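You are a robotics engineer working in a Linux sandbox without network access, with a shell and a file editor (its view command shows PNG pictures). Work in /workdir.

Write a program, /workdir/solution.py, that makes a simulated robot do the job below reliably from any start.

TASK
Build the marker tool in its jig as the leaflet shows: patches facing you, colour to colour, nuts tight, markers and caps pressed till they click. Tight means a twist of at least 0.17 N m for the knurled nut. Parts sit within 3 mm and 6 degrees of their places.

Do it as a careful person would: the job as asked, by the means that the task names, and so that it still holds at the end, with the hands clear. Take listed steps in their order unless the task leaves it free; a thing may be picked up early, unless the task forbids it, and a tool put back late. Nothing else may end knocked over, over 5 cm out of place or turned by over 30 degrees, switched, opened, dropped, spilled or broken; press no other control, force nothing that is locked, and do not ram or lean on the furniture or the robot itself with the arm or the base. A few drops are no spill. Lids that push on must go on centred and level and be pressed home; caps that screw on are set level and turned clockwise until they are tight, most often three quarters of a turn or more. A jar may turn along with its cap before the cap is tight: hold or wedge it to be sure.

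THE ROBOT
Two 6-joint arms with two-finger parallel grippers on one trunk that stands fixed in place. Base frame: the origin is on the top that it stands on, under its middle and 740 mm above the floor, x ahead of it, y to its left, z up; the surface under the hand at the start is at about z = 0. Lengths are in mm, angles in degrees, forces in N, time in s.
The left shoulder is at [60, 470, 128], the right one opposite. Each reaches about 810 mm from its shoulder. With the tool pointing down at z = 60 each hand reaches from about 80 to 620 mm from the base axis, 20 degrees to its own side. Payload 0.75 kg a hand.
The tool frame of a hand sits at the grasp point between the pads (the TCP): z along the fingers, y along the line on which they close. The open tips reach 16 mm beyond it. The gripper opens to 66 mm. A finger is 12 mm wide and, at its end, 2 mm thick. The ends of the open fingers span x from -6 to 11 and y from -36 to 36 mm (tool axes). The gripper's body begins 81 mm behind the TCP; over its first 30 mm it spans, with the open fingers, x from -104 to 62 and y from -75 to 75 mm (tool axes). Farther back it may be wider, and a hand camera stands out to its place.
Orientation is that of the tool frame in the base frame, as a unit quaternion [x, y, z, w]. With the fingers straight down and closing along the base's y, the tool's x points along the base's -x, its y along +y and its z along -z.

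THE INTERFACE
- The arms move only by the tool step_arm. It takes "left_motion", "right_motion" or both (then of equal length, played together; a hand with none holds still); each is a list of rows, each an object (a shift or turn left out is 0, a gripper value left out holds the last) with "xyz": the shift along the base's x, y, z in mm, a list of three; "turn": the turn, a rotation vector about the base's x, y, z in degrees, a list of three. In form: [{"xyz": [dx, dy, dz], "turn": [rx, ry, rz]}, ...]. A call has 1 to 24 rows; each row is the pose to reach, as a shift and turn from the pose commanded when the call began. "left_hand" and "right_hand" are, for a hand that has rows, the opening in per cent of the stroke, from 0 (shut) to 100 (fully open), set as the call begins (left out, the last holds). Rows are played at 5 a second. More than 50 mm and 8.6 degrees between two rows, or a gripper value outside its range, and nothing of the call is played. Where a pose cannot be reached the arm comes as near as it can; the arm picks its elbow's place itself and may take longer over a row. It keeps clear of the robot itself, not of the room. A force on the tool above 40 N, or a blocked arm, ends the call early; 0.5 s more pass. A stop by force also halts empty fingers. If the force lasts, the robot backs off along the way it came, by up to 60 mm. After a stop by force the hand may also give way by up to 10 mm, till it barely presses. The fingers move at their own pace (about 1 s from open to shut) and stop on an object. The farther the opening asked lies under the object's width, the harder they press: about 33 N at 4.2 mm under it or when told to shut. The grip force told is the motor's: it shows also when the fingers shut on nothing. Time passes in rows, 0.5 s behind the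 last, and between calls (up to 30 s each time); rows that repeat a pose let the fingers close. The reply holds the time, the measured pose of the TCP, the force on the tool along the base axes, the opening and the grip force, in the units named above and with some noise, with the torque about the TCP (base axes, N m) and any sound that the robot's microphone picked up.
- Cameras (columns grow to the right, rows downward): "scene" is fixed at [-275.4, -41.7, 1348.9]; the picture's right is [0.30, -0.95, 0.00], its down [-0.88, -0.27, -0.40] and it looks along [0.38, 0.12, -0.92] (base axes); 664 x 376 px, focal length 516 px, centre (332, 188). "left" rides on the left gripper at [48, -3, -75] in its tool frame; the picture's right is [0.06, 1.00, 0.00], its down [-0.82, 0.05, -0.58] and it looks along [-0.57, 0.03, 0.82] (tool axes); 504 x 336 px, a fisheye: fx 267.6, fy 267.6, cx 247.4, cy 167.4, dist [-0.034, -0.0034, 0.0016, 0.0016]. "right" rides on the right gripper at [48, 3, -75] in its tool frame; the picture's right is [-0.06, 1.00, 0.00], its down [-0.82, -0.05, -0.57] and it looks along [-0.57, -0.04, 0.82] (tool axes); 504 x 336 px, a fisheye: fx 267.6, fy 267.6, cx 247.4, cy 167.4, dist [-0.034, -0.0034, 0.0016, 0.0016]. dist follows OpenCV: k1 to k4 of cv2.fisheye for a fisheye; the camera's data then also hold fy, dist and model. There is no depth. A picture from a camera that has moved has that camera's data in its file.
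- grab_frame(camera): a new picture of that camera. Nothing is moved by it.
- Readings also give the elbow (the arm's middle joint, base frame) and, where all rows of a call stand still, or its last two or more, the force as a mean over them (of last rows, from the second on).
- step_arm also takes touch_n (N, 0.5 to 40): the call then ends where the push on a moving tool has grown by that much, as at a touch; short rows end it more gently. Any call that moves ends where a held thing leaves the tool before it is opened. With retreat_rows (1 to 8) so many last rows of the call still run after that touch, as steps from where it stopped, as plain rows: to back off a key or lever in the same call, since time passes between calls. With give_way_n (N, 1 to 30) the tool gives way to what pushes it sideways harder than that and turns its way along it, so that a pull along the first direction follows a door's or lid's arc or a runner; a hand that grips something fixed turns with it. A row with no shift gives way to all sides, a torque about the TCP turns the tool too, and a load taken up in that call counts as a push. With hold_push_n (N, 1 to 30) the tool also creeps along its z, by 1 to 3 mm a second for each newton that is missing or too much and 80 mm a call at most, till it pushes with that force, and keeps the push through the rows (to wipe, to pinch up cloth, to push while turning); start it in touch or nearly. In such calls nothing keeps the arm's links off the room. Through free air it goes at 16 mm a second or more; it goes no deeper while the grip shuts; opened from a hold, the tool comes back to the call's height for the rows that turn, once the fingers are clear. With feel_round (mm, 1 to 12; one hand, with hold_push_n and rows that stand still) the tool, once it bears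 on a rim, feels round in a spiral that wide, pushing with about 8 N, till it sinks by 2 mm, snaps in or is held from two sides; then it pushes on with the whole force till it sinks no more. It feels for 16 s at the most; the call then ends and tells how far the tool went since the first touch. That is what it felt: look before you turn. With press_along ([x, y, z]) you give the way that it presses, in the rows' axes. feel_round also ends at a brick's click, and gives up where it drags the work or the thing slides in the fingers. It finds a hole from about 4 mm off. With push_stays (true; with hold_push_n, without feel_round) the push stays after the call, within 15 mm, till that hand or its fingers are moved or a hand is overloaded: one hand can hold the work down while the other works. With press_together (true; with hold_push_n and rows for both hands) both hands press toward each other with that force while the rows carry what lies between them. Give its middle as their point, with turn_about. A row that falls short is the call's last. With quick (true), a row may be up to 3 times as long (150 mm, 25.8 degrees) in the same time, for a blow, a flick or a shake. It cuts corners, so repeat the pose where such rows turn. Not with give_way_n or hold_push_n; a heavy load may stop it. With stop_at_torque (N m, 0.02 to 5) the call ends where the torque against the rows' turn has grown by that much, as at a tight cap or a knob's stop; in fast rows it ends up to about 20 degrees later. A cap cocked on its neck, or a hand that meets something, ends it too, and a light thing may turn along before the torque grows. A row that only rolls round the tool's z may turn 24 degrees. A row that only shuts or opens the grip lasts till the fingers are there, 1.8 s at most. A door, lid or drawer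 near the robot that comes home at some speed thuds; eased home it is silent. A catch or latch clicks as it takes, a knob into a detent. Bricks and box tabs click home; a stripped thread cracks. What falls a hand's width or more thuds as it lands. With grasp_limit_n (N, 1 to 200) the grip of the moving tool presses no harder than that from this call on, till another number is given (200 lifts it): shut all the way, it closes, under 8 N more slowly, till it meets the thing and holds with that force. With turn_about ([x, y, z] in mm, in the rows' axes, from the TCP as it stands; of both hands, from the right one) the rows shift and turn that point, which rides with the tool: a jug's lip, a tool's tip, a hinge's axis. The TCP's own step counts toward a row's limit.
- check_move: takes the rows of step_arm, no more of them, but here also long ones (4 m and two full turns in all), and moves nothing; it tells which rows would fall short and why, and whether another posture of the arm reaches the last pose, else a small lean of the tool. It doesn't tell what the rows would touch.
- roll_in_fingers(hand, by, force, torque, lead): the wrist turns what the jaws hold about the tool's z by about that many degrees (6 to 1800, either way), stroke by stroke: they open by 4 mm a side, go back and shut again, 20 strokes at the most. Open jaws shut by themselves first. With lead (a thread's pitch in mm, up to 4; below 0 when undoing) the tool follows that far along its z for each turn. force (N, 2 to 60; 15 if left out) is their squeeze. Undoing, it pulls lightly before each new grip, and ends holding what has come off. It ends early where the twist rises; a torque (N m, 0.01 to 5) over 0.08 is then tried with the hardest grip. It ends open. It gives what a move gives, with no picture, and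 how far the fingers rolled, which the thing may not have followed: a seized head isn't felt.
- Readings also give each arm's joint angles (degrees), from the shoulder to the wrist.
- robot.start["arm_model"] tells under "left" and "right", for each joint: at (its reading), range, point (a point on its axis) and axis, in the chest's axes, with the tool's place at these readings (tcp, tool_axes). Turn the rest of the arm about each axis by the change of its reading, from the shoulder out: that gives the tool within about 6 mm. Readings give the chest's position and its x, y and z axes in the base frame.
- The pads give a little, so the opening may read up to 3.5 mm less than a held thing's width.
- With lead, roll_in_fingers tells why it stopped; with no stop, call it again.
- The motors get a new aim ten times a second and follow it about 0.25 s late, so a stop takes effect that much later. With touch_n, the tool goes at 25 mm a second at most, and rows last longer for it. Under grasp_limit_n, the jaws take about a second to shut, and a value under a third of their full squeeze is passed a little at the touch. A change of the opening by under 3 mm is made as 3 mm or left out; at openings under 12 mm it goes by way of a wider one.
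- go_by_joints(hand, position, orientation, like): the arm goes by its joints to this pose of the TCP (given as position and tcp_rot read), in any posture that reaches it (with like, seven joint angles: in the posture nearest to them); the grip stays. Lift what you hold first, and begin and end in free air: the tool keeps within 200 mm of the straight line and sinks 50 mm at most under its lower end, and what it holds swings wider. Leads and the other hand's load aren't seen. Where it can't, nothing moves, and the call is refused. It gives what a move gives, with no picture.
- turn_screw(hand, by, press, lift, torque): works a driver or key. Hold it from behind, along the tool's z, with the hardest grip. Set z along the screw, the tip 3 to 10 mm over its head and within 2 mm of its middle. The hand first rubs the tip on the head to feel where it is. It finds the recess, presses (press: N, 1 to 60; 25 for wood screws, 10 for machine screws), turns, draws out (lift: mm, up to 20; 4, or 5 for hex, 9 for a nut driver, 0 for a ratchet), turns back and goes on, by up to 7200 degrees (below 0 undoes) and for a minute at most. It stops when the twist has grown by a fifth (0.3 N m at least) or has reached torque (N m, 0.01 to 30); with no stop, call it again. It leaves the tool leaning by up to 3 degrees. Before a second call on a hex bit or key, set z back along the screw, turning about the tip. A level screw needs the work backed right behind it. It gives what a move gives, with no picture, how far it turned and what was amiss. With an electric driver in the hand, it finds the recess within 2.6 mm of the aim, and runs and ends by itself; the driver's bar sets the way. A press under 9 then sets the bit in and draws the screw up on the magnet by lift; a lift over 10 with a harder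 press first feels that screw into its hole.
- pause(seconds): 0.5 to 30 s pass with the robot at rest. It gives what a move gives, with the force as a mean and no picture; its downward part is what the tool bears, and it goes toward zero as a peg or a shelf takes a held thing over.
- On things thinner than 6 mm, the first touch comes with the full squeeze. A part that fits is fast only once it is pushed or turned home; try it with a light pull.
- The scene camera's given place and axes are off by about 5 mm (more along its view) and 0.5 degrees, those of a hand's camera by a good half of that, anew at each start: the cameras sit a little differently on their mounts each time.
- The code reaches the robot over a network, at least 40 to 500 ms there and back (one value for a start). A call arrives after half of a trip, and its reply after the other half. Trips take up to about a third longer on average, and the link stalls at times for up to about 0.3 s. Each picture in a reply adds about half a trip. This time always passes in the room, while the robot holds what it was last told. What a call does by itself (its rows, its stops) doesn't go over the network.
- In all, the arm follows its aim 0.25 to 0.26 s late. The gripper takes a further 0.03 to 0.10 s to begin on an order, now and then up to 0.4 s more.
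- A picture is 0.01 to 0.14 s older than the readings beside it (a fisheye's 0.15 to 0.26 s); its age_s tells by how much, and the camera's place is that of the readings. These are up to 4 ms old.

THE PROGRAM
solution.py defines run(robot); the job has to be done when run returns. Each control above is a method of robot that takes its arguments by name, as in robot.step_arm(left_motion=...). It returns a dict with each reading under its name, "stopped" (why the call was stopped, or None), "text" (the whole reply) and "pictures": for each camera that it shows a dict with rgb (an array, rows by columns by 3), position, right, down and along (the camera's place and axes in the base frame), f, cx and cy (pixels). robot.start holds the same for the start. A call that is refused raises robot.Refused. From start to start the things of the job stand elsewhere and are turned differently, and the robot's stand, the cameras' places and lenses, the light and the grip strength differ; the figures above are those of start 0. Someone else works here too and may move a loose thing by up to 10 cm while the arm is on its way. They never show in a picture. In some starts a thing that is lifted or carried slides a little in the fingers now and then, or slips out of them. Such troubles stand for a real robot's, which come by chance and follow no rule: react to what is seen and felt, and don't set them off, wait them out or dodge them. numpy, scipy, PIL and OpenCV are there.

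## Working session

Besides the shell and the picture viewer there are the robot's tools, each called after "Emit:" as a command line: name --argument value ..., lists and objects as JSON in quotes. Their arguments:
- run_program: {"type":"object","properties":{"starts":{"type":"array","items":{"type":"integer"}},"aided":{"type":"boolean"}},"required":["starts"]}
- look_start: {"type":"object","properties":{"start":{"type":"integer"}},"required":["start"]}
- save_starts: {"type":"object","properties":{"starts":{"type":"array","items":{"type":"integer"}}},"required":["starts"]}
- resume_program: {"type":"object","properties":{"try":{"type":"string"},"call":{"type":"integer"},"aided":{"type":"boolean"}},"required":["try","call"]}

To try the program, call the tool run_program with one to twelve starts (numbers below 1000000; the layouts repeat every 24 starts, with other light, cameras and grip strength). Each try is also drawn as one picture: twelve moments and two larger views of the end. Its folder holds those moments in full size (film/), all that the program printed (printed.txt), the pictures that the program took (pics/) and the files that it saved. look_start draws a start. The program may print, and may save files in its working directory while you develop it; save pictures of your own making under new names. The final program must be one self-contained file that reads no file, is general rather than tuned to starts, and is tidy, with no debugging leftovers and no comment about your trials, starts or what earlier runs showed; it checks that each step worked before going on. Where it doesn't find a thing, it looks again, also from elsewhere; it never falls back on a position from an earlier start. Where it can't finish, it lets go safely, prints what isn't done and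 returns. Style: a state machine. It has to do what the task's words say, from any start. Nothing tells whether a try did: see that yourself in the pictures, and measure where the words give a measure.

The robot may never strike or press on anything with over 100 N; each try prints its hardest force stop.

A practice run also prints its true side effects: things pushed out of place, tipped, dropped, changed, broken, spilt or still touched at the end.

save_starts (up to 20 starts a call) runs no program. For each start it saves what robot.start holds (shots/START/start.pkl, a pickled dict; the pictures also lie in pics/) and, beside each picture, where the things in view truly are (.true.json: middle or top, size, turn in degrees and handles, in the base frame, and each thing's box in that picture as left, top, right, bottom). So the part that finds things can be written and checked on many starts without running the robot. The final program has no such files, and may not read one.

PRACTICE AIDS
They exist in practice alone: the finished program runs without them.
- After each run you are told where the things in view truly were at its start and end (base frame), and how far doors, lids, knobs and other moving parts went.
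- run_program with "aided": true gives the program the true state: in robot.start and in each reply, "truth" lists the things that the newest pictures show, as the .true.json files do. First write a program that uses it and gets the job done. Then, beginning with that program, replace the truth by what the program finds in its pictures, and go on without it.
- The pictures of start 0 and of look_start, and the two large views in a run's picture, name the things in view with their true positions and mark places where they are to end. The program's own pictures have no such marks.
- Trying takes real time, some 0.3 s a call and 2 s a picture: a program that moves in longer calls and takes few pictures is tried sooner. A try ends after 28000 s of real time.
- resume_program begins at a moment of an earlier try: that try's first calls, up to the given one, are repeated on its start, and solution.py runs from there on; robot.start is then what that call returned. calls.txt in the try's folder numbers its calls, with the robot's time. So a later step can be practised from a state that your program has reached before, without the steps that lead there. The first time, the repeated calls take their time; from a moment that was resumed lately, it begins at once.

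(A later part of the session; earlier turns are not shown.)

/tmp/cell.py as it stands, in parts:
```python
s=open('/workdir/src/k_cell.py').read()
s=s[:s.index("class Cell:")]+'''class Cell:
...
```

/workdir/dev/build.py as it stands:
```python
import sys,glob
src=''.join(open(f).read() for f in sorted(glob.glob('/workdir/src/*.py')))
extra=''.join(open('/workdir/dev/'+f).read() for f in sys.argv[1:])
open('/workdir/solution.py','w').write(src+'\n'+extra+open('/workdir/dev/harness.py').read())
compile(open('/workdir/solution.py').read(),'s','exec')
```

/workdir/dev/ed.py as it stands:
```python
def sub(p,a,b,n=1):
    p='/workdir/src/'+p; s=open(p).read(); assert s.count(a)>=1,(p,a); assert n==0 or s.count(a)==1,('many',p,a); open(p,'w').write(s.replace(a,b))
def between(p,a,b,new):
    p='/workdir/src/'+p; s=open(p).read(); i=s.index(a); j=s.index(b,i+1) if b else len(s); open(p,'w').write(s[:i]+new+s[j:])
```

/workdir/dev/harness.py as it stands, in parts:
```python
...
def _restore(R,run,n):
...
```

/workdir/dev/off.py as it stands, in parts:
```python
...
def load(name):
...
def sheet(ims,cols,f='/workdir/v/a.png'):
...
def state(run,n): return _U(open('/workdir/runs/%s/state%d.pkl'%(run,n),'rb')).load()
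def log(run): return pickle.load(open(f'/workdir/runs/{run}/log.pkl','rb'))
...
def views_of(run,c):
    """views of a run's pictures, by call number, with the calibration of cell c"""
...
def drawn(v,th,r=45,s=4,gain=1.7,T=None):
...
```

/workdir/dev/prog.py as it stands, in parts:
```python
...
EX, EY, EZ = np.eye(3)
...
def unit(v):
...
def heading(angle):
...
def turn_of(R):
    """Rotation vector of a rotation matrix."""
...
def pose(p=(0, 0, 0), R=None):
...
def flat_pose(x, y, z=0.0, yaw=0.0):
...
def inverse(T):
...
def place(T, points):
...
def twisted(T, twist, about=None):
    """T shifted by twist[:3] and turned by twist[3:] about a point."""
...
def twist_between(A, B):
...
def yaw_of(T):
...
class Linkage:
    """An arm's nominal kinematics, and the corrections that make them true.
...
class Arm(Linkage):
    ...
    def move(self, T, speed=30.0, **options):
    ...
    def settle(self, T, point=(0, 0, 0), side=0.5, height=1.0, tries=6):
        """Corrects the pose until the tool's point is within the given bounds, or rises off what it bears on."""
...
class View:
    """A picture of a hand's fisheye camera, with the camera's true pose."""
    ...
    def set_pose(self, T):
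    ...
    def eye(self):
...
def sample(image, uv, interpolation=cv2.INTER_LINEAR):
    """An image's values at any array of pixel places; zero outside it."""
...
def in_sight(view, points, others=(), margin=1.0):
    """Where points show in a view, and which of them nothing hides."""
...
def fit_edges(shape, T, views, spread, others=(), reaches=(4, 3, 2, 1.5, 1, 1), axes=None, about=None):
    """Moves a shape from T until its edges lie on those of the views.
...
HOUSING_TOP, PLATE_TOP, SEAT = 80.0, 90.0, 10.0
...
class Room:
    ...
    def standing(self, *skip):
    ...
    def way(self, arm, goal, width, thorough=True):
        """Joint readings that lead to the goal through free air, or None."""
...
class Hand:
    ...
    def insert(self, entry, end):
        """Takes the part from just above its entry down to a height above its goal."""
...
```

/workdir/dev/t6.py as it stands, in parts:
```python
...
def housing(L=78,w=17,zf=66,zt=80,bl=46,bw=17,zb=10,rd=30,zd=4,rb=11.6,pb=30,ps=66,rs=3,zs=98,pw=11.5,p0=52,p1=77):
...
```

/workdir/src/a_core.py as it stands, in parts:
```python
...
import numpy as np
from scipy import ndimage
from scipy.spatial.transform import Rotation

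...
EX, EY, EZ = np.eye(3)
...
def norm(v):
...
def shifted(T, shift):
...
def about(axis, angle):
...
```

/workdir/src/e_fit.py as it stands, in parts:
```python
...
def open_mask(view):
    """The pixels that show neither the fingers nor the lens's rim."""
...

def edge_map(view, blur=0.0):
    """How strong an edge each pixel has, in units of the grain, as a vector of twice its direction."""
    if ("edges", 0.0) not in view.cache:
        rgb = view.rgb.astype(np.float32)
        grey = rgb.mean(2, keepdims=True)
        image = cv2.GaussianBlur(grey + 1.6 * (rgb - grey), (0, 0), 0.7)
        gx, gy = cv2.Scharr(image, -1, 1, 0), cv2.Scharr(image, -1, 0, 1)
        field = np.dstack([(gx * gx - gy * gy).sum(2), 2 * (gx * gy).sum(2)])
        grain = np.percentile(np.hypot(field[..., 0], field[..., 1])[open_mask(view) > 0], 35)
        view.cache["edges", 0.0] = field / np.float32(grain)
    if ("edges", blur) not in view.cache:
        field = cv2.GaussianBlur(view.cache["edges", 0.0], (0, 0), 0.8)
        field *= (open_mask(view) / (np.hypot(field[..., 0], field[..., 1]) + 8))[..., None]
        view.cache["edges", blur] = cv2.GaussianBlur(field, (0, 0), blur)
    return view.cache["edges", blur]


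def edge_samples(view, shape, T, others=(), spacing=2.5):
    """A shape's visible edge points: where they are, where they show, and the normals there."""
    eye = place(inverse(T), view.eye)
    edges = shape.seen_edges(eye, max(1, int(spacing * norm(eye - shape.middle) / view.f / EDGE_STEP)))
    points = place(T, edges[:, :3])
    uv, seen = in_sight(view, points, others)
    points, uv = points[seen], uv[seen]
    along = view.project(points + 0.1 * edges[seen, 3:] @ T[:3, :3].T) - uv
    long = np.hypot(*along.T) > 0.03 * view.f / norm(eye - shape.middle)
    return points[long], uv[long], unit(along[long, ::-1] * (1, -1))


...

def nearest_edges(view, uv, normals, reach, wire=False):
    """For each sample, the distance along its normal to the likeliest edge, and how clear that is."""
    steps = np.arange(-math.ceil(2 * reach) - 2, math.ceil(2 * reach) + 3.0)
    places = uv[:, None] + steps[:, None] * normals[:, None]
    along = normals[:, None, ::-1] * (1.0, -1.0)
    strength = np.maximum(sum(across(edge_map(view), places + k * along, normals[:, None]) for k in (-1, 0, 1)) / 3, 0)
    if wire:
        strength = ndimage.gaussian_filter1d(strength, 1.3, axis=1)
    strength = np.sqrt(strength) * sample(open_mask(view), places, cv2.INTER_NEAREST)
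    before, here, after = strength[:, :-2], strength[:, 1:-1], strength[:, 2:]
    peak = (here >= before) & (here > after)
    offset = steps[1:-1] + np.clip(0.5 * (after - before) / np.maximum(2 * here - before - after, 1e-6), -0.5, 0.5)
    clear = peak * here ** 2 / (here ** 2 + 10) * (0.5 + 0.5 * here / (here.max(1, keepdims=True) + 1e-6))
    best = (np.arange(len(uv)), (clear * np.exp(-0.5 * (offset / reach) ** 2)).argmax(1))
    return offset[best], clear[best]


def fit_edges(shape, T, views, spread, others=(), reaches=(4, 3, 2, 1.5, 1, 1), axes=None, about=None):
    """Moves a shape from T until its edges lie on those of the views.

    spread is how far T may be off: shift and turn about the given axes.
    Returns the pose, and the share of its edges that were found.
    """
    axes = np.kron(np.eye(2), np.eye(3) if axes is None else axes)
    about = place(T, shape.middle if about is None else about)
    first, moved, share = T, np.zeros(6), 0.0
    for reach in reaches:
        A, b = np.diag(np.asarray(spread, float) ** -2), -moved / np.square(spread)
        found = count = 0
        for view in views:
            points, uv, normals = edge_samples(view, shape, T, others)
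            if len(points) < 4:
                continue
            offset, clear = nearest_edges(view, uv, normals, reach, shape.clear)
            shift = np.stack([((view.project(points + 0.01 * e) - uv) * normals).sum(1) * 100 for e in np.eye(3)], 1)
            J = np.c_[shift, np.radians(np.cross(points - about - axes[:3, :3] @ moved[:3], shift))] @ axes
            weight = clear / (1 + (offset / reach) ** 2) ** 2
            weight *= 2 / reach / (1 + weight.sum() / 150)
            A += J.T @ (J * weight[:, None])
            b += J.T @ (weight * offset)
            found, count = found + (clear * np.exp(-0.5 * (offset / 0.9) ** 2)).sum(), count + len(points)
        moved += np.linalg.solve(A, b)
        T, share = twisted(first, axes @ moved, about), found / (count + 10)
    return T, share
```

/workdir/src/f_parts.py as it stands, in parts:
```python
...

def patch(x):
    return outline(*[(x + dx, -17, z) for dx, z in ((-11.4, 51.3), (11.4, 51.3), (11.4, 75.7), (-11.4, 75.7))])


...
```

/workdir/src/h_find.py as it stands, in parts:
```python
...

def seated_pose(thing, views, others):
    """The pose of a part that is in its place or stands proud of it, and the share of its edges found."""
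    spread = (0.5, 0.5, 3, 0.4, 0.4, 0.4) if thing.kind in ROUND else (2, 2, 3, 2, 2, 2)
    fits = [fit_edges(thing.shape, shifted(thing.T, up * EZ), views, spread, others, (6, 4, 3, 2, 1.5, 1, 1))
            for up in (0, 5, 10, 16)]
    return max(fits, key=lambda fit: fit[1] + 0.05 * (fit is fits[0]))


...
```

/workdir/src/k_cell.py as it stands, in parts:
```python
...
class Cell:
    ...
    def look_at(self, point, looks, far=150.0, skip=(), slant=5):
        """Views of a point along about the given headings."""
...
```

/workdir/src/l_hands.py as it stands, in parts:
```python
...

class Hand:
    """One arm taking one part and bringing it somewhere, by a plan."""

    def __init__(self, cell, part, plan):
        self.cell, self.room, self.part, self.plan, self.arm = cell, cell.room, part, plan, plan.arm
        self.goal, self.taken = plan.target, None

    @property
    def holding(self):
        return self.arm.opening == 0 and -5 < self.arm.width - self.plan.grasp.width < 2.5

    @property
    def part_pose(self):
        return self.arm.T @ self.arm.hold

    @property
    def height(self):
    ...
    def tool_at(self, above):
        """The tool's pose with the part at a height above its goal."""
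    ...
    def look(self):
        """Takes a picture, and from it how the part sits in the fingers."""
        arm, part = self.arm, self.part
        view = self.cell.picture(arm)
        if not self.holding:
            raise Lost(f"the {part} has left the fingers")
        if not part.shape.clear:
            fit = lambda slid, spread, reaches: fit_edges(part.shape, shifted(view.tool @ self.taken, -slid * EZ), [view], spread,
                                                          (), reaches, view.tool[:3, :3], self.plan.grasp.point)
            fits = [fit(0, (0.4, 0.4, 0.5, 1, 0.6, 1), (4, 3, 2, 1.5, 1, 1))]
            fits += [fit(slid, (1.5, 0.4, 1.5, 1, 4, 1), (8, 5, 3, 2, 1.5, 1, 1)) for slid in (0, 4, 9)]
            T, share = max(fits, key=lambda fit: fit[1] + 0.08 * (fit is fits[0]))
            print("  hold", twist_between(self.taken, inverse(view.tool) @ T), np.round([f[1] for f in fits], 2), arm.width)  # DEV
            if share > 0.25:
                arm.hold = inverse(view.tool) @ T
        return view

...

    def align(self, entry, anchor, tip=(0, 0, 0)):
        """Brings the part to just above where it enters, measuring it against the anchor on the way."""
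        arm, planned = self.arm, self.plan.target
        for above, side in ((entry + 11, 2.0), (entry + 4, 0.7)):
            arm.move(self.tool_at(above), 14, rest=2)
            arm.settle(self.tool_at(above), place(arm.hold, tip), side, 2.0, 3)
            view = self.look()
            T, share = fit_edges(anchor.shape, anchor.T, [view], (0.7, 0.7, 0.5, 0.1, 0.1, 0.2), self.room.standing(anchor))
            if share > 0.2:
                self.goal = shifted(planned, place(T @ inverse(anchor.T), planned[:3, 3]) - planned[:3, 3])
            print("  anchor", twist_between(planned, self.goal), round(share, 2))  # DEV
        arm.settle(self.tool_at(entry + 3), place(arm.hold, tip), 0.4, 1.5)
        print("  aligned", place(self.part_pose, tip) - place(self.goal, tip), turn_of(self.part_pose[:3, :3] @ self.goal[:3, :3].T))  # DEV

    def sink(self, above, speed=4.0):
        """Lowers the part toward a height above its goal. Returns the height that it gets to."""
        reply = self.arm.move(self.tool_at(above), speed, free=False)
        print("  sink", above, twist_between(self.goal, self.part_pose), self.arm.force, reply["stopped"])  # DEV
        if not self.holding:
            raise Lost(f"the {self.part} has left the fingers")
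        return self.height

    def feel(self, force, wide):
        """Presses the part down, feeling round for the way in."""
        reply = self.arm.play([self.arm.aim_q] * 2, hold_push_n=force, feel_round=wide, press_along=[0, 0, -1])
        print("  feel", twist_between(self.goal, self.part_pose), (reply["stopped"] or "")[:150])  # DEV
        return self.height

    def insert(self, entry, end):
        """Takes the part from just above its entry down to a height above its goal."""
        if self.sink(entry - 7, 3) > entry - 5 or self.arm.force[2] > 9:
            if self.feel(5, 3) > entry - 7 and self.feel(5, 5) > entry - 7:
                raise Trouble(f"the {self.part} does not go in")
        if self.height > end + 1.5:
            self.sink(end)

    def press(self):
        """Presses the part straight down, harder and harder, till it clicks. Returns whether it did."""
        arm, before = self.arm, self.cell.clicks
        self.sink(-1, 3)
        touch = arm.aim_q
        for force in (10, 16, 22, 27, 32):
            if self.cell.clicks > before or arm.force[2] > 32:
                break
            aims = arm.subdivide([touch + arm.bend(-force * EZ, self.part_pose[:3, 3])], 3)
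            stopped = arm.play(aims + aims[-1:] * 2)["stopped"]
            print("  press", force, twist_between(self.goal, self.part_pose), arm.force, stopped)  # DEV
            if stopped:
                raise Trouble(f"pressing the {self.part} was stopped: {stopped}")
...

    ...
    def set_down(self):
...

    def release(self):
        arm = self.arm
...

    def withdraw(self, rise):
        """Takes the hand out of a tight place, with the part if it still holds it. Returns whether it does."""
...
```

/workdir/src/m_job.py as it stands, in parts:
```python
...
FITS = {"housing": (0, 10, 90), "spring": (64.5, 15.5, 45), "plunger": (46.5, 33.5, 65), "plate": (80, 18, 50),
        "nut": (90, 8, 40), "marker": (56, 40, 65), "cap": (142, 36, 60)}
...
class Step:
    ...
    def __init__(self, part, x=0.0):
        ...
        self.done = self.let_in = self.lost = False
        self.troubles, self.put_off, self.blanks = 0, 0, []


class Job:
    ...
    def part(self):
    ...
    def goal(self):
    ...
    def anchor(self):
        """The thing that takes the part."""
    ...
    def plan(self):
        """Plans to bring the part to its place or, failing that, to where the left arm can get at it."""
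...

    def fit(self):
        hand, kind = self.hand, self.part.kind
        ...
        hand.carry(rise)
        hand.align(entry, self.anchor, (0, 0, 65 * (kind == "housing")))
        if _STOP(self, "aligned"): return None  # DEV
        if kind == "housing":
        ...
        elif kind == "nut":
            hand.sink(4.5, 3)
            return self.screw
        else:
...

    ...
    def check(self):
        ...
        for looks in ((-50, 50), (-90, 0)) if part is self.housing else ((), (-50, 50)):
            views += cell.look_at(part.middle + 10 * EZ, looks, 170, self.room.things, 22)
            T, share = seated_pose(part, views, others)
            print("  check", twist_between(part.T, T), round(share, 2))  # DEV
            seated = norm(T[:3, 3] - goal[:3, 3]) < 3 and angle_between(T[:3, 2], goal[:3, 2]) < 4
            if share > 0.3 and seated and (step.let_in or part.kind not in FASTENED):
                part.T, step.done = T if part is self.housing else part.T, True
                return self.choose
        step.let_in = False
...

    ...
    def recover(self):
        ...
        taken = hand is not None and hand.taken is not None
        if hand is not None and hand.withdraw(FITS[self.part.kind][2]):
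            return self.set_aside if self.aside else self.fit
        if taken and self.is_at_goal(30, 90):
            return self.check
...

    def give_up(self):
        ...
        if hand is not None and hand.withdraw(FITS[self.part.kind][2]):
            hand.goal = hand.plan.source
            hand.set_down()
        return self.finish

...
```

```bash
cd /workdir/dev; cat > /tmp/hx4.py <<'E'
import sys; sys.path.insert(0,'/workdir/dev')
from off import *
from scipy.optimize import minimize
IT=[]
for R,n,rgb,T,tool,width,f,centre,dist,cast,fix,hold in pickle.load(open('/workdir/dev/springs.pkl','rb')):
    v=View.__new__(View); v.arm=Linkage('left'); v.arm.fix=fix; v.arm.cast=cast; v.rgb,v.T,v.tool,v.width,v.f,v.centre,v.dist,v.cache=rgb,T,tool,width,f,centre,dist,{}
    IT.append((R,n,v,hold))
def helix(g):
    r,N,dead,p0,z0=g; t=np.linspace(0,N,240); z=np.interp(t,[0,dead,N-dead,N],[z0,z0+p0*dead,30-z0-p0*dead,30-z0])
    return np.c_[r*np.cos(2*np.pi*t),r*np.sin(2*np.pi*t),z]
def scorer(v,lum=0.15):
    light=np.log(cv2.GaussianBlur(v.rgb.astype(np.float32),(0,0),0.9)+25)
    rgb=cv2.GaussianBlur(v.rgb.astype(np.float32),(0,0),0.9)
    im=rgb@np.float32([np.exp(-v.arm.cast[0]),lum,-np.exp(-v.arm.cast[1])]); im/=cv2.GaussianBlur(rgb[...,1],(0,0),8)+10
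    def score(T,H):
        uv,seen=in_sight(v,place(T,H)); n=1.8*unit(np.gradient(uv,axis=0)[:,::-1]*(1,-1))
        a=sample(im,np.array([uv,uv+n,uv-n]))
        return 100*(np.clip(2*a[0]-a[1]-a[2],-0.12,0.12)*seen).mean()
    return score
SP=np.array([1.2,0.4,1.0,2.5])
def at(v,hold,x): return v.tool@twisted(hold,np.r_[x[:3],0,x[3],0],place(hold,(0,0,22)))@flat_pose(0,0,0,x[4]*20)
def fit(v,hold,H,lum=0.15):
    sc=scorer(v,lum); f=lambda x:0.08*((x[:4]/SP)**2).sum()-sc(at(v,hold,x),H)
    starts=sorted((np.array([dx,0,0,0,ph]) for dx in np.arange(-2,2.1,0.5) for ph in np.arange(0,18,1.5)),key=f)[:4]
    rs=sorted((minimize(f,x,method='Nelder-Mead',options=dict(initial_simplex=np.vstack([x,x+0.5*np.eye(5)]),xatol=.03,fatol=.003,maxfev=200)) for x in starts),key=lambda r:r.fun)
    return rs[0].x,-rs[0].fun,rs
if __name__=='__main__':
    g=np.array([9.5,7.5,0.9,1.3,0.7])
    for it in range(2):
        X=[fit(v,h,helix(g))[0] for R,n,v,h in IT]; S=[scorer(v) for R,n,v,h in IT]
        r=minimize(lambda g:-np.mean([s(at(it[2],it[3],x),helix(g)) for s,it,x in zip(S,IT,X)]),g,method='Nelder-Mead',options=dict(initial_simplex=np.vstack([g,g+np.diag([.1,.05,.1,.2,.1])]),maxfev=200)); g=r.x; print(g,r.fun,flush=True)
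    for R,n,v,h in IT:
        t0=time.time(); x,s,rs=fit(v,h,helix(g)); T=at(v,h,x); foot=place(inverse(v.tool),T[:3,3])-h[:3,3]; 
        print(R,n,x,'ph %.0f'%(x[4]*20%360),'s %.2f'%s,'foot',foot,'eq x %.2f'%(foot[0]+foot[2]*0.48),np.round([-r.fun for r in rs[1:]],2),'%.1fs'%(time.time()-t0))
E
timeout 550 python3 /tmp/hx4.py
```

```text
[9.5 7.5 0.9 1.3 0.7] -1.9223811626434326
[9.5 7.5 0.9 1.3 0.7] -1.9251381158828735
021 118 [-1.14  0.52 -0.68 -2.14  2.03] ph 41 s 1.86 foot [-1.96  0.52 -0.68] eq x -2.28 [1.84 1.74 1.64] 0.2s
021 124 [-0.99  0.34 -0.21 -0.4  13.87] ph 277 s 1.17 foot [-1.15  0.34 -0.21] eq x -1.25 [1.15 1.15 1.1 ] 0.1s
021 129 [-1.19  0.38 -0.57 -1.02 15.9 ] ph 318 s 1.08 foot [-1.58  0.38 -0.57] eq x -1.85 [1.05 1.05 1.04] 0.2s
021 158 [ 0.53  0.6  -0.51 -0.9   0.42] ph 8 s 2.04 foot [ 0.18  0.6  -0.51] eq x -0.06 [2.03 1.97 1.89] 0.2s
021 162 [ 0.38  0.35 -0.   -0.36 15.05] ph 301 s 0.96 foot [ 0.24  0.35 -0.  ] eq x 0.24 [0.93 0.93 0.87] 0.2s
021 164 [ 0.32  0.19 -0.06  0.3  15.01] ph 300 s 0.97 foot [ 0.43  0.19 -0.06] eq x 0.40 [0.96 0.96 0.92] 0.2s
021 185 [ 0.11  0.44 -0.13 -0.4   9.34] ph 187 s 2.24 foot [-0.04  0.44 -0.14] eq x -0.11 [2.23 2.23 2.02] 0.2s
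021 191 [ 0.12  0.33  0.21 -0.48  7.69] ph 154 s 1.62 foot [-0.06  0.33  0.21] eq x 0.04 [1.61 1.61 1.47] 0.2s
021 196 [ 0.26  0.32  0.19 -0.79  7.85] ph 157 s 1.60 foot [-0.05  0.32  0.19] eq x 0.04 [1.58 1.55 1.5 ] 0.2s
042 123 [-0.29  0.45 -0.01 -0.69 10.42] ph 208 s 3.79 foot [-0.55  0.45 -0.01] eq x -0.56 [3.78 3.73 3.66] 0.2s
042 126 [-0.2   0.49 -0.06 -0.43  6.24] ph 125 s 1.69 foot [-0.37  0.49 -0.06] eq x -0.40 [1.68 1.47 1.41] 0.2s
042 129 [-0.62  0.33  0.4   0.17  8.5 ] ph 170 s 1.80 foot [-0.56  0.33  0.4 ] eq x -0.37 [1.79 1.75 1.72] 0.2s
042 152 [ 0.12  0.49 -0.42 -0.6  16.85] ph 337 s 3.31 foot [-0.12  0.49 -0.42] eq x -0.32 [3.27 3.23 3.18] 0.2s
042 155 [-0.25  0.51 -0.44 -0.07 -0.21] ph 356 s 1.59 foot [-0.27  0.51 -0.44] eq x -0.48 [1.58 1.53 1.45] 0.2s
042 157 [-0.25  0.56  0.04 -0.55 16.26] ph 325 s 1.43 foot [-0.46  0.56  0.04] eq x -0.44 [1.26 1.25 1.07] 0.2s
042 191 [ 1.28  0.49 -1.03 -1.42  6.43] ph 129 s 2.93 foot [ 0.73  0.49 -1.04] eq x 0.24 [2.85 2.76 2.75] 0.2s
042 194 [ 0.5   0.49 -0.4  -0.95  7.55] ph 151 s 2.09 foot [ 0.13  0.49 -0.4 ] eq x -0.06 [2.07 1.9  1.89] 0.2s
042 196 [ 0.73  0.55 -0.39 -0.53  5.82] ph 116 s 2.11 foot [ 0.53  0.55 -0.39] eq x 0.34 [2.05 2.   1.96] 0.2s
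045 59 [-1.83  0.11 -0.41 -0.11 15.07] ph 301 s -0.23 foot [-1.87  0.11 -0.42] eq x -2.07 [-0.24 -0.25 -0.27] 0.1s
045 62 [ 0.23 -0.06 -0.4   0.38  7.51] ph 150 s 1.99 foot [ 0.37 -0.06 -0.37] eq x 0.20 [1.98 1.95 1.89] 0.2s
045 103 [ 0.05  0.14 -0.6  -1.09  0.76] ph 15 s 3.14 foot [-0.37  0.14 -0.61] eq x -0.66 [3.09 3.07 3.06] 0.2s
045 106 [-0.45  0.17  0.13 -0.4  15.9 ] ph 318 s 1.20 foot [-0.6   0.17  0.13] eq x -0.54 [1.19 1.19 1.1 ] 0.2s
045 109 [-0.34  0.23 -0.05 -0.41 16.77] ph 335 s 1.14 foot [-0.5   0.23 -0.05] eq x -0.52 [1.12 1.11 1.07] 0.1s
045 129 [ 0.82  0.16 -1.15 -1.07  4.76] ph 95 s 2.64 foot [ 0.4   0.16 -1.16] eq x -0.15 [2.63 2.58 2.54] 0.2s
045 132 [ 0.39  0.3  -0.09 -0.41  0.09] ph 2 s 1.49 foot [ 0.24  0.3  -0.09] eq x 0.19 [1.48 1.47 1.42] 0.2s
045 134 [ 0.49  0.33 -0.39  0.19  0.38] ph 8 s 1.50 foot [ 0.57  0.33 -0.39] eq x 0.38 [1.48 1.48 1.43] 0.1s
045 170 [-0.03  0.05 -0.52 -0.09  3.66] ph 73 s 2.24 foot [-0.06  0.05 -0.52] eq x -0.31 [2.24 2.23 2.21] 0.1s
045 173 [-0.23 -0.08 -0.23  0.6  10.3 ] ph 206 s 1.57 foot [-0.01 -0.08 -0.18] eq x -0.09 [1.51 1.46 1.45] 0.1s
045 175 [-0.18 -0.1  -0.1   0.76 10.42] ph 208 s 1.53 foot [ 0.1  -0.1  -0.05] eq x 0.08 [1.47 1.44 1.32] 0.2s
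```

```bash
cd /workdir/dev; cat > /tmp/a.py <<'E'
import sys; sys.path.insert(0,'/workdir/dev')
from off import *
R='045_start84'; job=state(R,91); c=job.cell; V=views_of(R,c); H=job.housing
print([a.fix for a in c.arms]); print(c.jig.T[:3,3],H.T[:3,3],yaw_of(H.T))
G=c.jig.T@pose(SEAT*EZ); oth=c.room.standing(H); ims=[]
for n in [k for k in V if 85<k<92]+[106,109,115,132]:
    v=V[n]; T,s=fit_edges(H.shape,G,[v],(2,2,2,.3,.3,.3),oth,(6,4,3,2,1.5,1,1)); J,s2=fit_edges(c.jig.shape,c.jig.T,[v],(2,2,2,.3,.3,.3),[H],(6,4,3,2,1.5,1,1))
    print(n,v.q.round(),twist_between(G,T),round(s,2),'jig',twist_between(c.jig.T,J),round(s2,2))
    if n<92: ims.append(drawn(v,H,130,2))
sheet(ims,2)
E
timeout 100 python3 /tmp/a.py
```

```text
[array([-0.76,  0.18, -0.83,  2.01,  1.5 ,  0.31,  0.53, -0.66, -3.97, -0.23, -0.27,  0.  ,  1.68,  0.58, -0.27]), array([ 0.97,  0.34, -0.35, -1.91, -1.4 , -2.18, -2.37,  3.05, -0.65, -0.02,  0.18, -0.01, -1.68, -0.58, -0.18])]
[222.05 165.09   0.  ] [222.93 163.56  12.11] -90.03549316010425
89 [ 65.  -7. 114.  -3.  67.  14.] [ 0.6  -1.53  0.33  0.29 -0.11 -0.02] 0.7 jig [ 0.01 -1.39  0.89  0.16  0.12 -0.05] 0.84
91 [ 78.  11.  96. -19.  86. 130.] [ 1.71 -0.16  0.82 -0.08 -0.32 -0.19] 0.68 jig [ 1.61  0.93  0.47  0.19 -0.32 -0.08] 0.69
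106 [ 61.  -5. 114.  -2.  70. -30.] [ 0.39 -1.52 -0.25  0.23 -0.03  0.03] 0.67 jig [-0.27 -0.79  0.61  0.27  0.21 -0.04] 0.87
109 [ 61.  -4. 115.  -2.  68. -30.] [ 0.13 -1.74 -0.33  0.06  0.17  0.07] 0.67 jig [-0.32 -0.86  0.77  0.14  0.18 -0.07] 0.86
115 [ 61.  -5. 112.  -3.  73. -30.] [ 0.01 -2.01 -0.15  0.09  0.1   0.03] 0.78 jig [-0.49 -0.85  0.7   0.31  0.22 -0.13] 0.86
132 [ 64.   0. 108.  -3.  71. -27.] [-0.09 -1.72 -0.24  0.03  0.34  0.23] 0.72 jig [-0.38 -0.94  0.26  0.06 -0.   -0.02] 0.93
```

View /workdir/v/a.png

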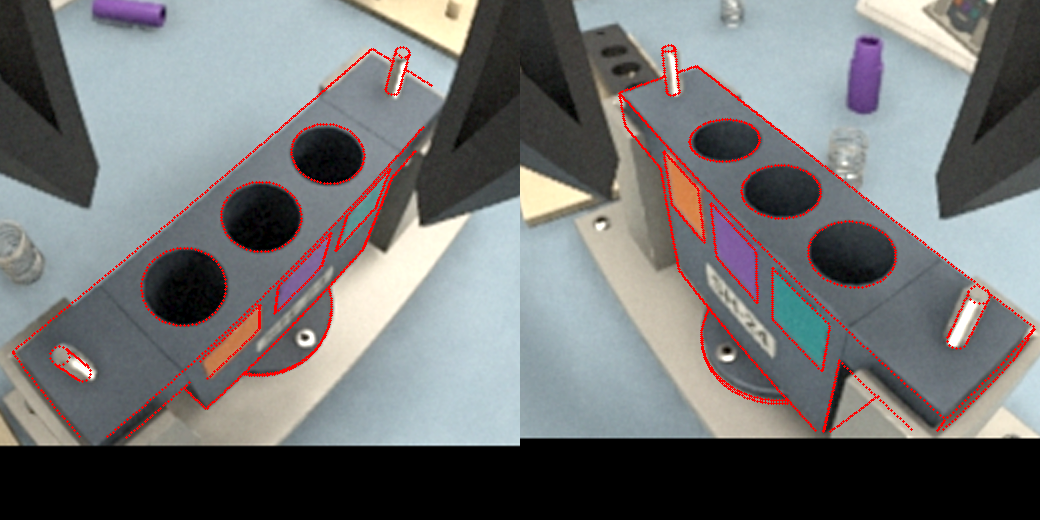

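```bash
cd /workdir/dev; python3 - <<'E'
from ed import *
sub('a_core.py','from scipy import ndimage\n','from scipy.optimize import minimize\n')
# tidy edge map / wire
between('e_fit.py','def edge_map(','def edge_samples(','''def edge_map(view):
    """How strong an edge each pixel has, in units of the grain, as a vector of twice its direction."""
    if "edges" not in view.cache:
        rgb = view.rgb.astype(np.float32)
        grey = rgb.mean(2, keepdims=True)
        image = cv2.GaussianBlur(grey + 1.6 * (rgb - grey), (0, 0), 0.7)
        gx, gy = cv2.Scharr(image, -1, 1, 0), cv2.Scharr(image, -1, 0, 1)
        field = np.dstack([(gx * gx - gy * gy).sum(2), 2 * (gx * gy).sum(2)])
        grain = np.percentile(np.hypot(field[..., 0], field[..., 1])[open_mask(view) > 0], 35)
        view.cache["edges"] = field / np.float32(grain)
    return view.cache["edges"]


''')
sub('e_fit.py','def nearest_edges(view, uv, normals, reach, wire=False):','def nearest_edges(view, uv, normals, reach):')
sub('e_fit.py','''    if wire:
        strength = ndimage.gaussian_filter1d(strength, 1.3, axis=1)
''','')
sub('e_fit.py','nearest_edges(view, uv, normals, reach, shape.clear)','nearest_edges(view, uv, normals, reach)')
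sub('f_parts.py','''def patch(x):''','''def spring_wire():
    turns = np.linspace(0, 7.5, 240)
    z = np.interp(turns, (0, 0.9, 6.6, 7.5), (0.7, 1.9, 28.1, 29.3))
    return np.c_[9.5 * np.cos(2 * np.pi * turns), 9.5 * np.sin(2 * np.pi * turns), z]


def patch(x):''')
sub('h_find.py','''def seated_pose(''','''def held_part(view, thing, hold, point):
    """A thing's pose in the hand, where it may have slid down or turned about a point, and how sure that is."""
    if thing.kind == "spring":
        return held_spring(view, hold, point)

    def fit(slid, spread, reaches):
        T = shifted(view.tool @ hold, -slid * EZ)
        return fit_edges(thing.shape, T, [view], spread, (), reaches, view.tool[:3, :3], point)

    fits = [fit(0, (0.4, 0.4, 0.5, 1, 0.6, 1), (4, 3, 2, 1.5, 1, 1))]
    fits += [fit(slid, (1.5, 0.4, 1.5, 1, 4, 1), (8, 5, 3, 2, 1.5, 1, 1)) for slid in (0, 4, 9)]
    T, share = max(fits, key=lambda fit: fit[1] + 0.08 * (fit is fits[0]))
    return inverse(view.tool) @ T, share


def held_spring(view, hold, point):
    """Lays a helix onto the wire, which is warmer in colour than what lies behind it."""
    rgb, wire = cv2.GaussianBlur(view.rgb.astype(np.float32), (0, 0), 0.9), spring_wire()
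    red, blue = np.exp(-view.arm.cast)
    warmth = rgb @ np.float32((red, 0.15, -blue)) / (cv2.GaussianBlur(rgb[..., 1], (0, 0), 8) + 10)
    moved = lambda x: twisted(hold, np.r_[x[:3], 0, 2 * x[3], 0], place(hold, point))

    def misfit(x):
        uv, seen = in_sight(view, place(view.tool @ moved(x), wire @ about(2, 20 * x[4])))
        aside = 1.8 * unit(np.gradient(uv, axis=0)[:, ::-1] * (1, -1))
        ridge = np.array([2, -1, -1]) @ sample(warmth, [uv, uv + aside, uv - aside])
        doubt = 0.03 * math.log1p(norm(x[:4] / (1, 0.4, 0.8, 1)) ** 2) + 0.03 * x[1] ** 2
        return doubt - 30 * (np.clip(ridge, -0.12, 0.12) * seen).mean()

    down = -view.tool[2, :3] * (1, 0, 1)
    starts = [np.r_[slid * down + off * EX, tilt, phase] for off in np.arange(-1.5, 2, 0.75) for phase in range(0, 18, 2)
              for slid, tilt in [(2.5, 0), (5, 0), (7.5, 0)] + [(0, tilt) for tilt in np.arange(-12, 13, 1.5)]]
    simplex = np.vstack([np.zeros(5), 0.5 * np.eye(5)])
    fits = [minimize(misfit, x, method="Nelder-Mead", options={"initial_simplex": x + simplex, "maxfev": 150})
            for x in sorted(starts, key=misfit)[:10]]
    best = min(fits, key=lambda fit: fit.fun)
    return moved(best.x), -best.fun


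def seated_pose(''')
E
cat > /tmp/hx5.py <<'E'
import sys; sys.path.insert(0,'/tmp')
from hx4 import *
for R,n,v,h in IT:
    p=22*EZ; t0=time.time(); H,s=held_spring(v,h,p); t1=time.time()-t0; out=''
    for tw in ([0,0,0,0,14,0],[0,0,0,0,-19,0],np.r_[4*v.tool[2,:3],0,0,0]):
        H2,s2=held_spring(v,twisted(h,np.array(tw,float),place(h,p)),p); d=twist_between(H,H2); out+=' | %5.1f %5.1f %5.1f s%.2f'%(d[0],d[2],d[4],s2)
    d=twist_between(h,H); print(R,n,d[[0,1,2,4]],'s %.2f'%s,out,'%.1fs'%t1)
E
timeout 550 python3 /tmp/hx5.py
```

```text
021 118 [-1.63  0.71 -1.9  -1.85] s 0.59  |  -0.2   0.7  -0.1 s0.54 |  -3.5   9.0 -15.7 s0.75 |   1.0  -1.6  -0.3 s0.63 0.7s
021 124 [-1.33  0.59 -1.08 -1.45] s 0.37  |  -0.1   0.3   0.2 s0.30 |  -1.9   5.8 -11.9 s0.44 |   1.3  -2.5   0.1 s0.41 0.7s
021 129 [-1.71  0.58 -0.64 -1.11] s 0.35  |  -0.2   0.4   0.3 s0.27 |  -2.3   6.0 -12.9 s0.51 |   1.6  -3.3  -1.9 s0.39 0.7s
021 158 [ 0.69  0.67 -1.43 -1.16] s 0.66  |   0.5  -1.1   0.3 s0.61 |  -0.1   1.0   0.1 s0.50 |   0.8  -2.3  -0.1 s0.66 0.7s
021 162 [ 0.01  0.38 -0.06 -0.71] s 0.29  |   4.5  -0.3  12.1 s0.27 |  -5.4   6.4 -17.7 s0.37 |   2.0  -3.9   1.2 s0.26 0.7s
021 164 [1.37 0.46 0.74 0.03] s 0.31  |   1.1  -0.7   9.3 s0.28 | -11.1  -2.4 -21.0 s0.35 |   0.4  -4.2  -1.1 s0.34 0.7s
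021 185 [ 0.02  0.49 -0.34 -0.49] s 0.68  |   0.1  -1.1  -0.8 s0.60 |   0.6  -2.9  -1.2 s0.60 |   0.8  -3.2  -0.9 s0.69 0.7s
021 191 [-0.41  0.36 -0.22 -1.  ] s 0.49  |   0.5  -0.3  -0.1 s0.40 |   0.2  -0.5  -0.4 s0.39 |   1.3  -3.3  -0.5 s0.47 0.5s
021 196 [-0.04  0.39  0.08 -0.65] s 0.48  |  -0.2  -0.7  -0.7 s0.38 |   0.2  -0.4  -0.4 s0.37 |   1.0  -3.7  -0.7 s0.46 0.5s
042 123 [-0.47  0.51 -0.56 -1.06] s 1.15  |  -0.1   0.6   0.1 s1.05 |  -0.1   0.6   0.2 s1.04 |   0.5  -0.8   0.3 s1.09 0.5s
042 126 [-0.67  0.51 -0.01 -0.44] s 0.52  |  -0.1   0.4   0.0 s0.43 |   0.0   0.2   0.1 s0.42 |   0.6  -1.2  -0.2 s0.44 0.5s
042 129 [-0.24  0.6   0.37  0.35] s 0.55  |   0.1   0.2   0.4 s0.48 |  -0.0   0.3   0.4 s0.46 |  -0.1   0.3   0.3 s0.49 0.5s
042 152 [-0.25  0.42 -0.97 -1.04] s 1.03  |  -0.4   0.6  -0.1 s0.92 |  -0.3   0.4  -0.2 s0.92 |   0.0  -0.2   0.0 s0.98 0.7s
042 155 [-0.31  0.65 -0.36 -0.04] s 0.49  |   5.9   0.4  10.7 s0.33 |  -5.3   6.6 -19.7 s0.47 |   0.7  -1.3  -0.1 s0.43 0.7s
042 157 [-0.31  0.67 -0.12 -0.47] s 0.45  |   5.2  -0.9  14.8 s0.29 |   0.2  -0.3  -0.2 s0.34 |   0.3  -1.0  -0.1 s0.41 0.7s
042 191 [ 1.07  0.54 -1.74 -1.05] s 0.94  |   0.4  -0.8  -0.4 s0.89 |   0.6  -1.6  -0.1 s0.95 |   0.6  -1.8   0.1 s1.01 0.7s
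042 194 [ 0.56  0.54 -1.14 -0.83] s 0.65  |   0.5  -1.8  -0.2 s0.58 |   0.4  -1.2  -0.0 s0.59 |   0.5  -1.4  -0.1 s0.66 0.7s
042 196 [ 0.66  0.59 -1.16 -0.54] s 0.66  |   0.3  -0.5   0.1 s0.59 |   0.2  -0.5  -0.1 s0.59 |   0.5  -1.2   0.2 s0.65 0.7s
045 59 [ -9.26   0.64  -2.41 -23.55] s -0.01  |  15.6   3.1  38.1 s0.06 |   0.7  -0.3   1.1 s0.08 |   3.8  -3.8  10.9 s0.15 0.7s
045 62 [ -5.22   0.36  -1.5  -11.63] s 0.61  |   0.0   0.4   0.5 s0.57 |  -0.2   0.4   0.1 s0.64 |  -2.9  -5.7 -12.2 s0.59 0.7s
045 103 [ 0.03  0.15 -0.99 -1.09] s 0.95  |   0.6  -1.4   0.0 s0.89 |   0.2  -0.7  -0.2 s0.87 |   0.4  -1.1  -0.2 s0.95 0.7s
045 106 [-0.61  0.16 -0.28 -1.02] s 0.36  |   9.2  -1.7  29.5 s0.27 |  -4.3   7.1 -17.0 s0.50 |   1.3  -2.0  -0.4 s0.31 0.7s
045 109 [-0.25  0.22 -0.18 -0.18] s 0.34  |   4.6  -0.3  12.5 s0.31 |  -7.5  -1.2 -21.4 s0.23 |   1.7  -3.4  -0.5 s0.32 0.7s
045 129 [ 0.51  0.13 -0.61 -0.79] s 0.81  |   0.9  -2.0   0.0 s0.78 |   0.5  -0.8   0.0 s0.74 |   0.8  -1.4  -0.1 s0.81 0.7s
045 132 [ 0.39  0.28 -0.28 -0.08] s 0.45  |  -0.2  -0.2  -0.7 s0.34 |  -9.6  -1.2 -20.5 s0.44 |   0.6  -1.7  -0.4 s0.41 0.7s
045 134 [ 0.62  0.31 -0.19  0.55] s 0.45  |   0.1  -0.2   0.2 s0.35 | -10.0  -1.9 -22.0 s0.42 |   0.1  -1.7  -0.8 s0.41 0.7s
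045 170 [ 0.    0.09 -0.45  0.18] s 0.69  |  -0.5   0.3  -7.5 s0.79 |  -0.7   0.4  -8.3 s0.81 |  -8.5  -6.6 -22.3 s0.77 0.7s
045 173 [-4.65  0.53 -1.   -9.14] s 0.71  |  -0.1   0.5   0.3 s0.66 |  -0.0   0.3   0.0 s0.70 |  -2.9  -6.0 -12.0 s0.72 0.7s
045 175 [-4.7   0.48 -0.8  -9.09] s 0.68  |  -0.2   0.4  -0.1 s0.63 |   0.1  -0.3  -0.2 s0.68 |  -2.9  -6.1 -12.0 s0.69 0.5s
```

```bash
cd /workdir/dev; python3 - <<'E'
from ed import *
between('h_find.py','def held_spring(','def seated_pose(','''def held_spring(view, hold):
    """Shifts a helix sideways onto the wire, which is warmer in colour than what lies behind it."""
    rgb, wire = cv2.GaussianBlur(view.rgb.astype(np.float32), (0, 0), 0.9), spring_wire()
    red, blue = np.exp(-view.arm.cast)
    warmth = rgb @ np.float32((red, 0.15, -blue)) / (cv2.GaussianBlur(rgb[..., 1], (0, 0), 8) + 10)
    moved = lambda x: hold @ pose((x[0], x[1], 0))

    def misfit(x):
        uv, seen = in_sight(view, place(view.tool @ moved(x), wire @ about(2, 20 * x[2])))
        aside = 1.8 * unit(np.gradient(uv, axis=0)[:, ::-1] * (1, -1))
        ridge = np.array([2, -1, -1]) @ sample(warmth, [uv, uv + aside, uv - aside])
        return 0.025 * norm(x[:2]) ** 2 - 30 * (np.clip(ridge, -0.12, 0.12) * seen).mean()

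    starts = sorted(np.array(list(itertools.product(np.arange(-1.5, 2, 0.5), (0,), range(18)))), key=misfit)
    simplex = np.vstack([np.zeros(3), 0.4 * np.eye(3)])
    best = min((minimize(misfit, x, method="Nelder-Mead", options={"initial_simplex": x + simplex, "maxfev": 100})
                for x in starts[:4]), key=lambda fit: fit.fun)
    return moved(best.x), -best.fun


''')
sub('h_find.py','return held_spring(view, hold, point)','return held_spring(view, hold)')
E
cat > /tmp/hx5.py <<'E'
import sys; sys.path.insert(0,'/tmp')
from hx4 import *
for R,n,v,h in IT:
    t0=time.time(); H,s=held_spring(v,h); t1=time.time()-t0; out=''
    for tw in ([1.2,0,0,0,0,0],[-1.2,0,0,0,0,0]):
        H2,s2=held_spring(v,twisted(h,np.array(tw,float))); d=twist_between(H,H2); out+=' | %5.1f %5.1f s%.2f'%(d[0],d[1],s2)
    d=twist_between(h,H); print(R,n,d[:2],'s %.2f'%s,out,'%.1fs'%t1)
E
timeout 550 python3 /tmp/hx5.py
```

```text
021 118 [-1.52  0.75] s 0.47  |   2.4  -0.2 s0.20 |  -0.2   0.1 s0.53 0.1s
021 124 [-1.02  0.61] s 0.36  |   0.2   0.0 s0.27 |  -0.4   0.1 s0.40 0.1s
021 129 [-1.26  0.53] s 0.32  |   1.4  -0.1 s0.20 |  -0.4   0.1 s0.37 0.1s
021 158 [0.26 0.75] s 0.65  |   0.0   0.0 s0.64 |  -0.1  -0.0 s0.60 0.1s
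021 162 [0.27 0.58] s 0.31  |   0.1   0.0 s0.29 |  -0.4  -0.1 s0.27 0.1s
021 164 [0.3  0.52] s 0.30  |   1.4  -0.0 s0.33 |  -0.5  -0.1 s0.27 0.1s
021 185 [0.1  0.54] s 0.69  |   0.1  -0.0 s0.66 |  -0.1  -0.0 s0.65 0.1s
021 191 [-0.01  0.5 ] s 0.50  |   0.1  -0.0 s0.47 |  -0.1  -0.1 s0.47 0.1s
021 196 [0.14 0.39] s 0.49  |   0.2   0.1 s0.48 |  -0.4   0.1 s0.45 0.1s
042 123 [-0.33  0.49] s 1.11  |   0.1   0.0 s1.07 |   0.1  -0.0 s1.10 0.1s
042 126 [-0.34  0.64] s 0.55  |   0.1  -0.0 s0.49 |  -0.2  -0.0 s0.54 0.1s
042 129 [-0.36  0.63] s 0.58  |   0.0   0.0 s0.53 |  -0.2  -0.0 s0.57 0.1s
042 152 [-0.44  0.44] s 0.99  |   0.2  -0.0 s0.93 |  -0.2   0.0 s0.96 0.1s
042 155 [-0.37  0.66] s 0.52  |   0.1   0.0 s0.46 |  -0.1   0.0 s0.51 0.1s
042 157 [0.32 0.61] s 0.40  |   0.2  -0.0 s0.39 |  -1.0   0.2 s0.46 0.1s
042 191 [0.62 0.53] s 0.81  |   0.1   0.0 s0.81 |  -0.2   0.0 s0.72 0.1s
042 194 [0.28 0.55] s 0.62  |   0.4   0.0 s0.63 |  -0.0  -0.1 s0.57 0.1s
042 196 [0.25 0.55] s 0.64  |   0.4   0.1 s0.64 |  -0.0   0.1 s0.59 0.1s
045 59 [-1.5  -1.28] s -0.08  |   4.4   1.7 s-0.04 |  -0.6   1.5 s-0.02 0.1s
045 62 [ 0.18 -0.05] s 0.59  |   0.1  -0.0 s0.58 |  -0.3   0.1 s0.55 0.1s
045 103 [-0.15  0.15] s 0.87  |  -0.1  -0.0 s0.84 |  -0.0   0.0 s0.86 0.1s
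045 106 [-0.53  0.35] s 0.36  |   0.2  -0.2 s0.30 |  -0.1  -0.0 s0.36 0.1s
045 109 [-0.41  0.31] s 0.34  |   0.2  -0.0 s0.30 |  -0.1   0.0 s0.34 0.1s
045 129 [0.42 0.28] s 0.76  |  -0.0   0.0 s0.75 |  -0.1  -0.0 s0.71 0.1s
045 132 [0.33 0.61] s 0.45  |   0.1  -0.1 s0.43 |  -0.2  -0.1 s0.41 0.1s
045 134 [0.2  0.34] s 0.46  |   0.0   0.1 s0.44 |   0.0   0.0 s0.40 0.1s
045 170 [-0.28  0.25] s 0.66  |   0.2  -0.1 s0.64 |  -0.2  -0.1 s0.65 0.1s
045 173 [-0.38  0.04] s 0.46  |   0.3  -0.2 s0.42 |  -0.2   0.0 s0.45 0.1s
045 175 [-0.2  -0.12] s 0.43  |   0.2  -0.0 s0.39 |  -0.2  -0.0 s0.41 0.1s
```

```bash
cd /workdir/dev; python3 - <<'E'
from ed import *
between('l_hands.py','''        if not part.shape.clear:
            fit = lambda''','''        return view

    def carry''','''        hold, sure = held_part(view, part, self.taken, self.plan.grasp.point)
        print("  hold", twist_between(self.taken, hold), round(sure, 2), arm.width)  # DEV
        if sure > 0.25:
            arm.hold = hold
''')
between('l_hands.py','    def align(','    def sink(','''    def align(self, entry, anchor, offset):
        """Brings the part to just above where it enters, measuring it against the anchor on the way."""
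        arm, planned = self.arm, self.plan.target
        tip = 65 * EZ * (self.part.kind == "housing")
        for above, side in ((entry + 11, 2.0), (entry + 4, 0.7)):
            arm.move(self.tool_at(above), 14, rest=2)
            self.friction = arm.force[2]
            arm.settle(self.tool_at(above), place(arm.hold, tip), side, 2.0, 3)
            view = self.look()
            expected = self.cell.drift(view) @ anchor.T
            T, share = fit_edges(anchor.shape, expected, [view], (0.7, 0.7, 0.5, 0.1, 0.1, 0.2), self.room.standing(anchor))
            shift = place((T if share > 0.2 else expected) @ inverse(anchor.T), planned[:3, 3]) - planned[:3, 3]
            self.goal = shifted(planned, shift + offset)
            print("  anchor", expected[:3, 3] - anchor.T[:3, 3], shift, round(share, 2), self.friction)  # DEV
        arm.settle(self.tool_at(entry + 3), place(arm.hold, tip), 0.4, 1.5)
        print("  aligned", place(self.part_pose, tip) - place(self.goal, tip), turn_of(self.part_pose[:3, :3] @ self.goal[:3, :3].T))  # DEV

''')
between('l_hands.py','    def feel(','    def press(','''    def insert(self, entry, end):
        """Takes the part from just above its entry down to a height above its goal, if nothing is in its way."""
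        caught = self.sink(entry - 5, 3) > entry - 2.8 or self.arm.force[2] > self.friction + 4.5
        if caught or self.sink(end) > end + 4:
            raise Caught(f"the {self.part} does not go in")

''')
sub('l_hands.py','''class Hand:''','''class Caught(Trouble):
    """A part has met the rim of its place."""


class Hand:''')
sub('l_hands.py','''        self.goal, self.taken = plan.target, None
''','''        self.goal, self.taken = plan.target, None
        self.friction = 0.0  # the upward force that is read while the hand sinks freely
''')
sub('l_hands.py','''    def release(self):''','''    def put_back(self):
        self.goal, self.plan.release = self.plan.source, self.plan.opening
        self.set_down()

    def release(self):''')
sub('k_cell.py','''    @property
    def holes(self):''','''    def drift(self, view):
        """The small motion from the surveyed jig to the one in a view: what the arm's calibration leaves there."""
        jig = self.jig
        T, share = fit_edges(jig.shape, jig.T, [view], (1, 1, 0.6, 0.1, 0.1, 0.2), self.room.standing(jig), (6, 4, 3, 2, 1, 1))
        return T @ inverse(jig.T) if share > 0.4 else pose()

    @property
    def holes(self):''')
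sub('m_job.py','''        hand.align(entry, self.anchor, (0, 0, 65 * (kind == "housing")))
''','''        hand.align(entry, self.anchor, 0.8 * heading(137 * self.step.catches) * (self.step.catches > 1))
''')
sub('m_job.py','''            hand.sink(4.5, 3)
            return self.screw''','''            if hand.sink(4.5, 3) > entry - 0.6:
                raise Caught("the nut does not go onto its stud")
            return self.screw''')
sub('m_job.py','''        self.troubles, self.put_off, self.blanks = 0, 0, []''','''        self.troubles = self.catches = self.put_off = 0
        self.blanks = []''')
sub('m_job.py','''            views += cell.look_at(part.middle + 10 * EZ, looks, 170, self.room.things, 22)
''','''            views += cell.look_at(part.middle + 10 * EZ, looks, 170, self.room.things, 22)
            for view in views:
                view.set_pose(inverse(cell.drift(view)) @ view.T)
''')
sub('m_job.py','''                part.T, step.done = T if part is self.housing else part.T, True
''','''                part.T = flat_pose(*T[:2, 3], SEAT, yaw_of(T)) if part is self.housing else part.T
                step.done = True
''')
sub('m_job.py','''        if hand is not None and hand.withdraw(FITS[self.part.kind][2]):
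            return self.set_aside if self.aside else self.fit
''','''        step.catches += isinstance(self.trouble, Caught)
        if hand is not None and hand.withdraw(FITS[self.part.kind][2]):
            if self.part.kind == "spring" and isinstance(self.trouble, Caught):
                return self.put_back
            return self.set_aside if self.aside else self.fit
''')
sub('m_job.py','''    def fit(self):''','''    def put_back(self):
        """A spring turns in the fingers where it catches, so it is taken anew."""
        self.hand.put_back()
        return self.choose

    def fit(self):''')
sub('m_job.py','''            hand.goal = hand.plan.source
            hand.set_down()
''','''            hand.put_back()
''')
E
cd ..; cat > dev/x10.py <<'E'
_LIMIT=1500
def _STOP(job,where=None): return job.step.troubles>3
def run(robot):
    job=_restore(robot,'045_start84',117)
    for s in job.steps: s.catches=0
    job.housing.T=flat_pose(222.4,163.7,SEAT,yaw_of(job.housing.T))
    job.run(job.choose)
E
python3 dev/build.py x10.py
```

```text
(no output)
```

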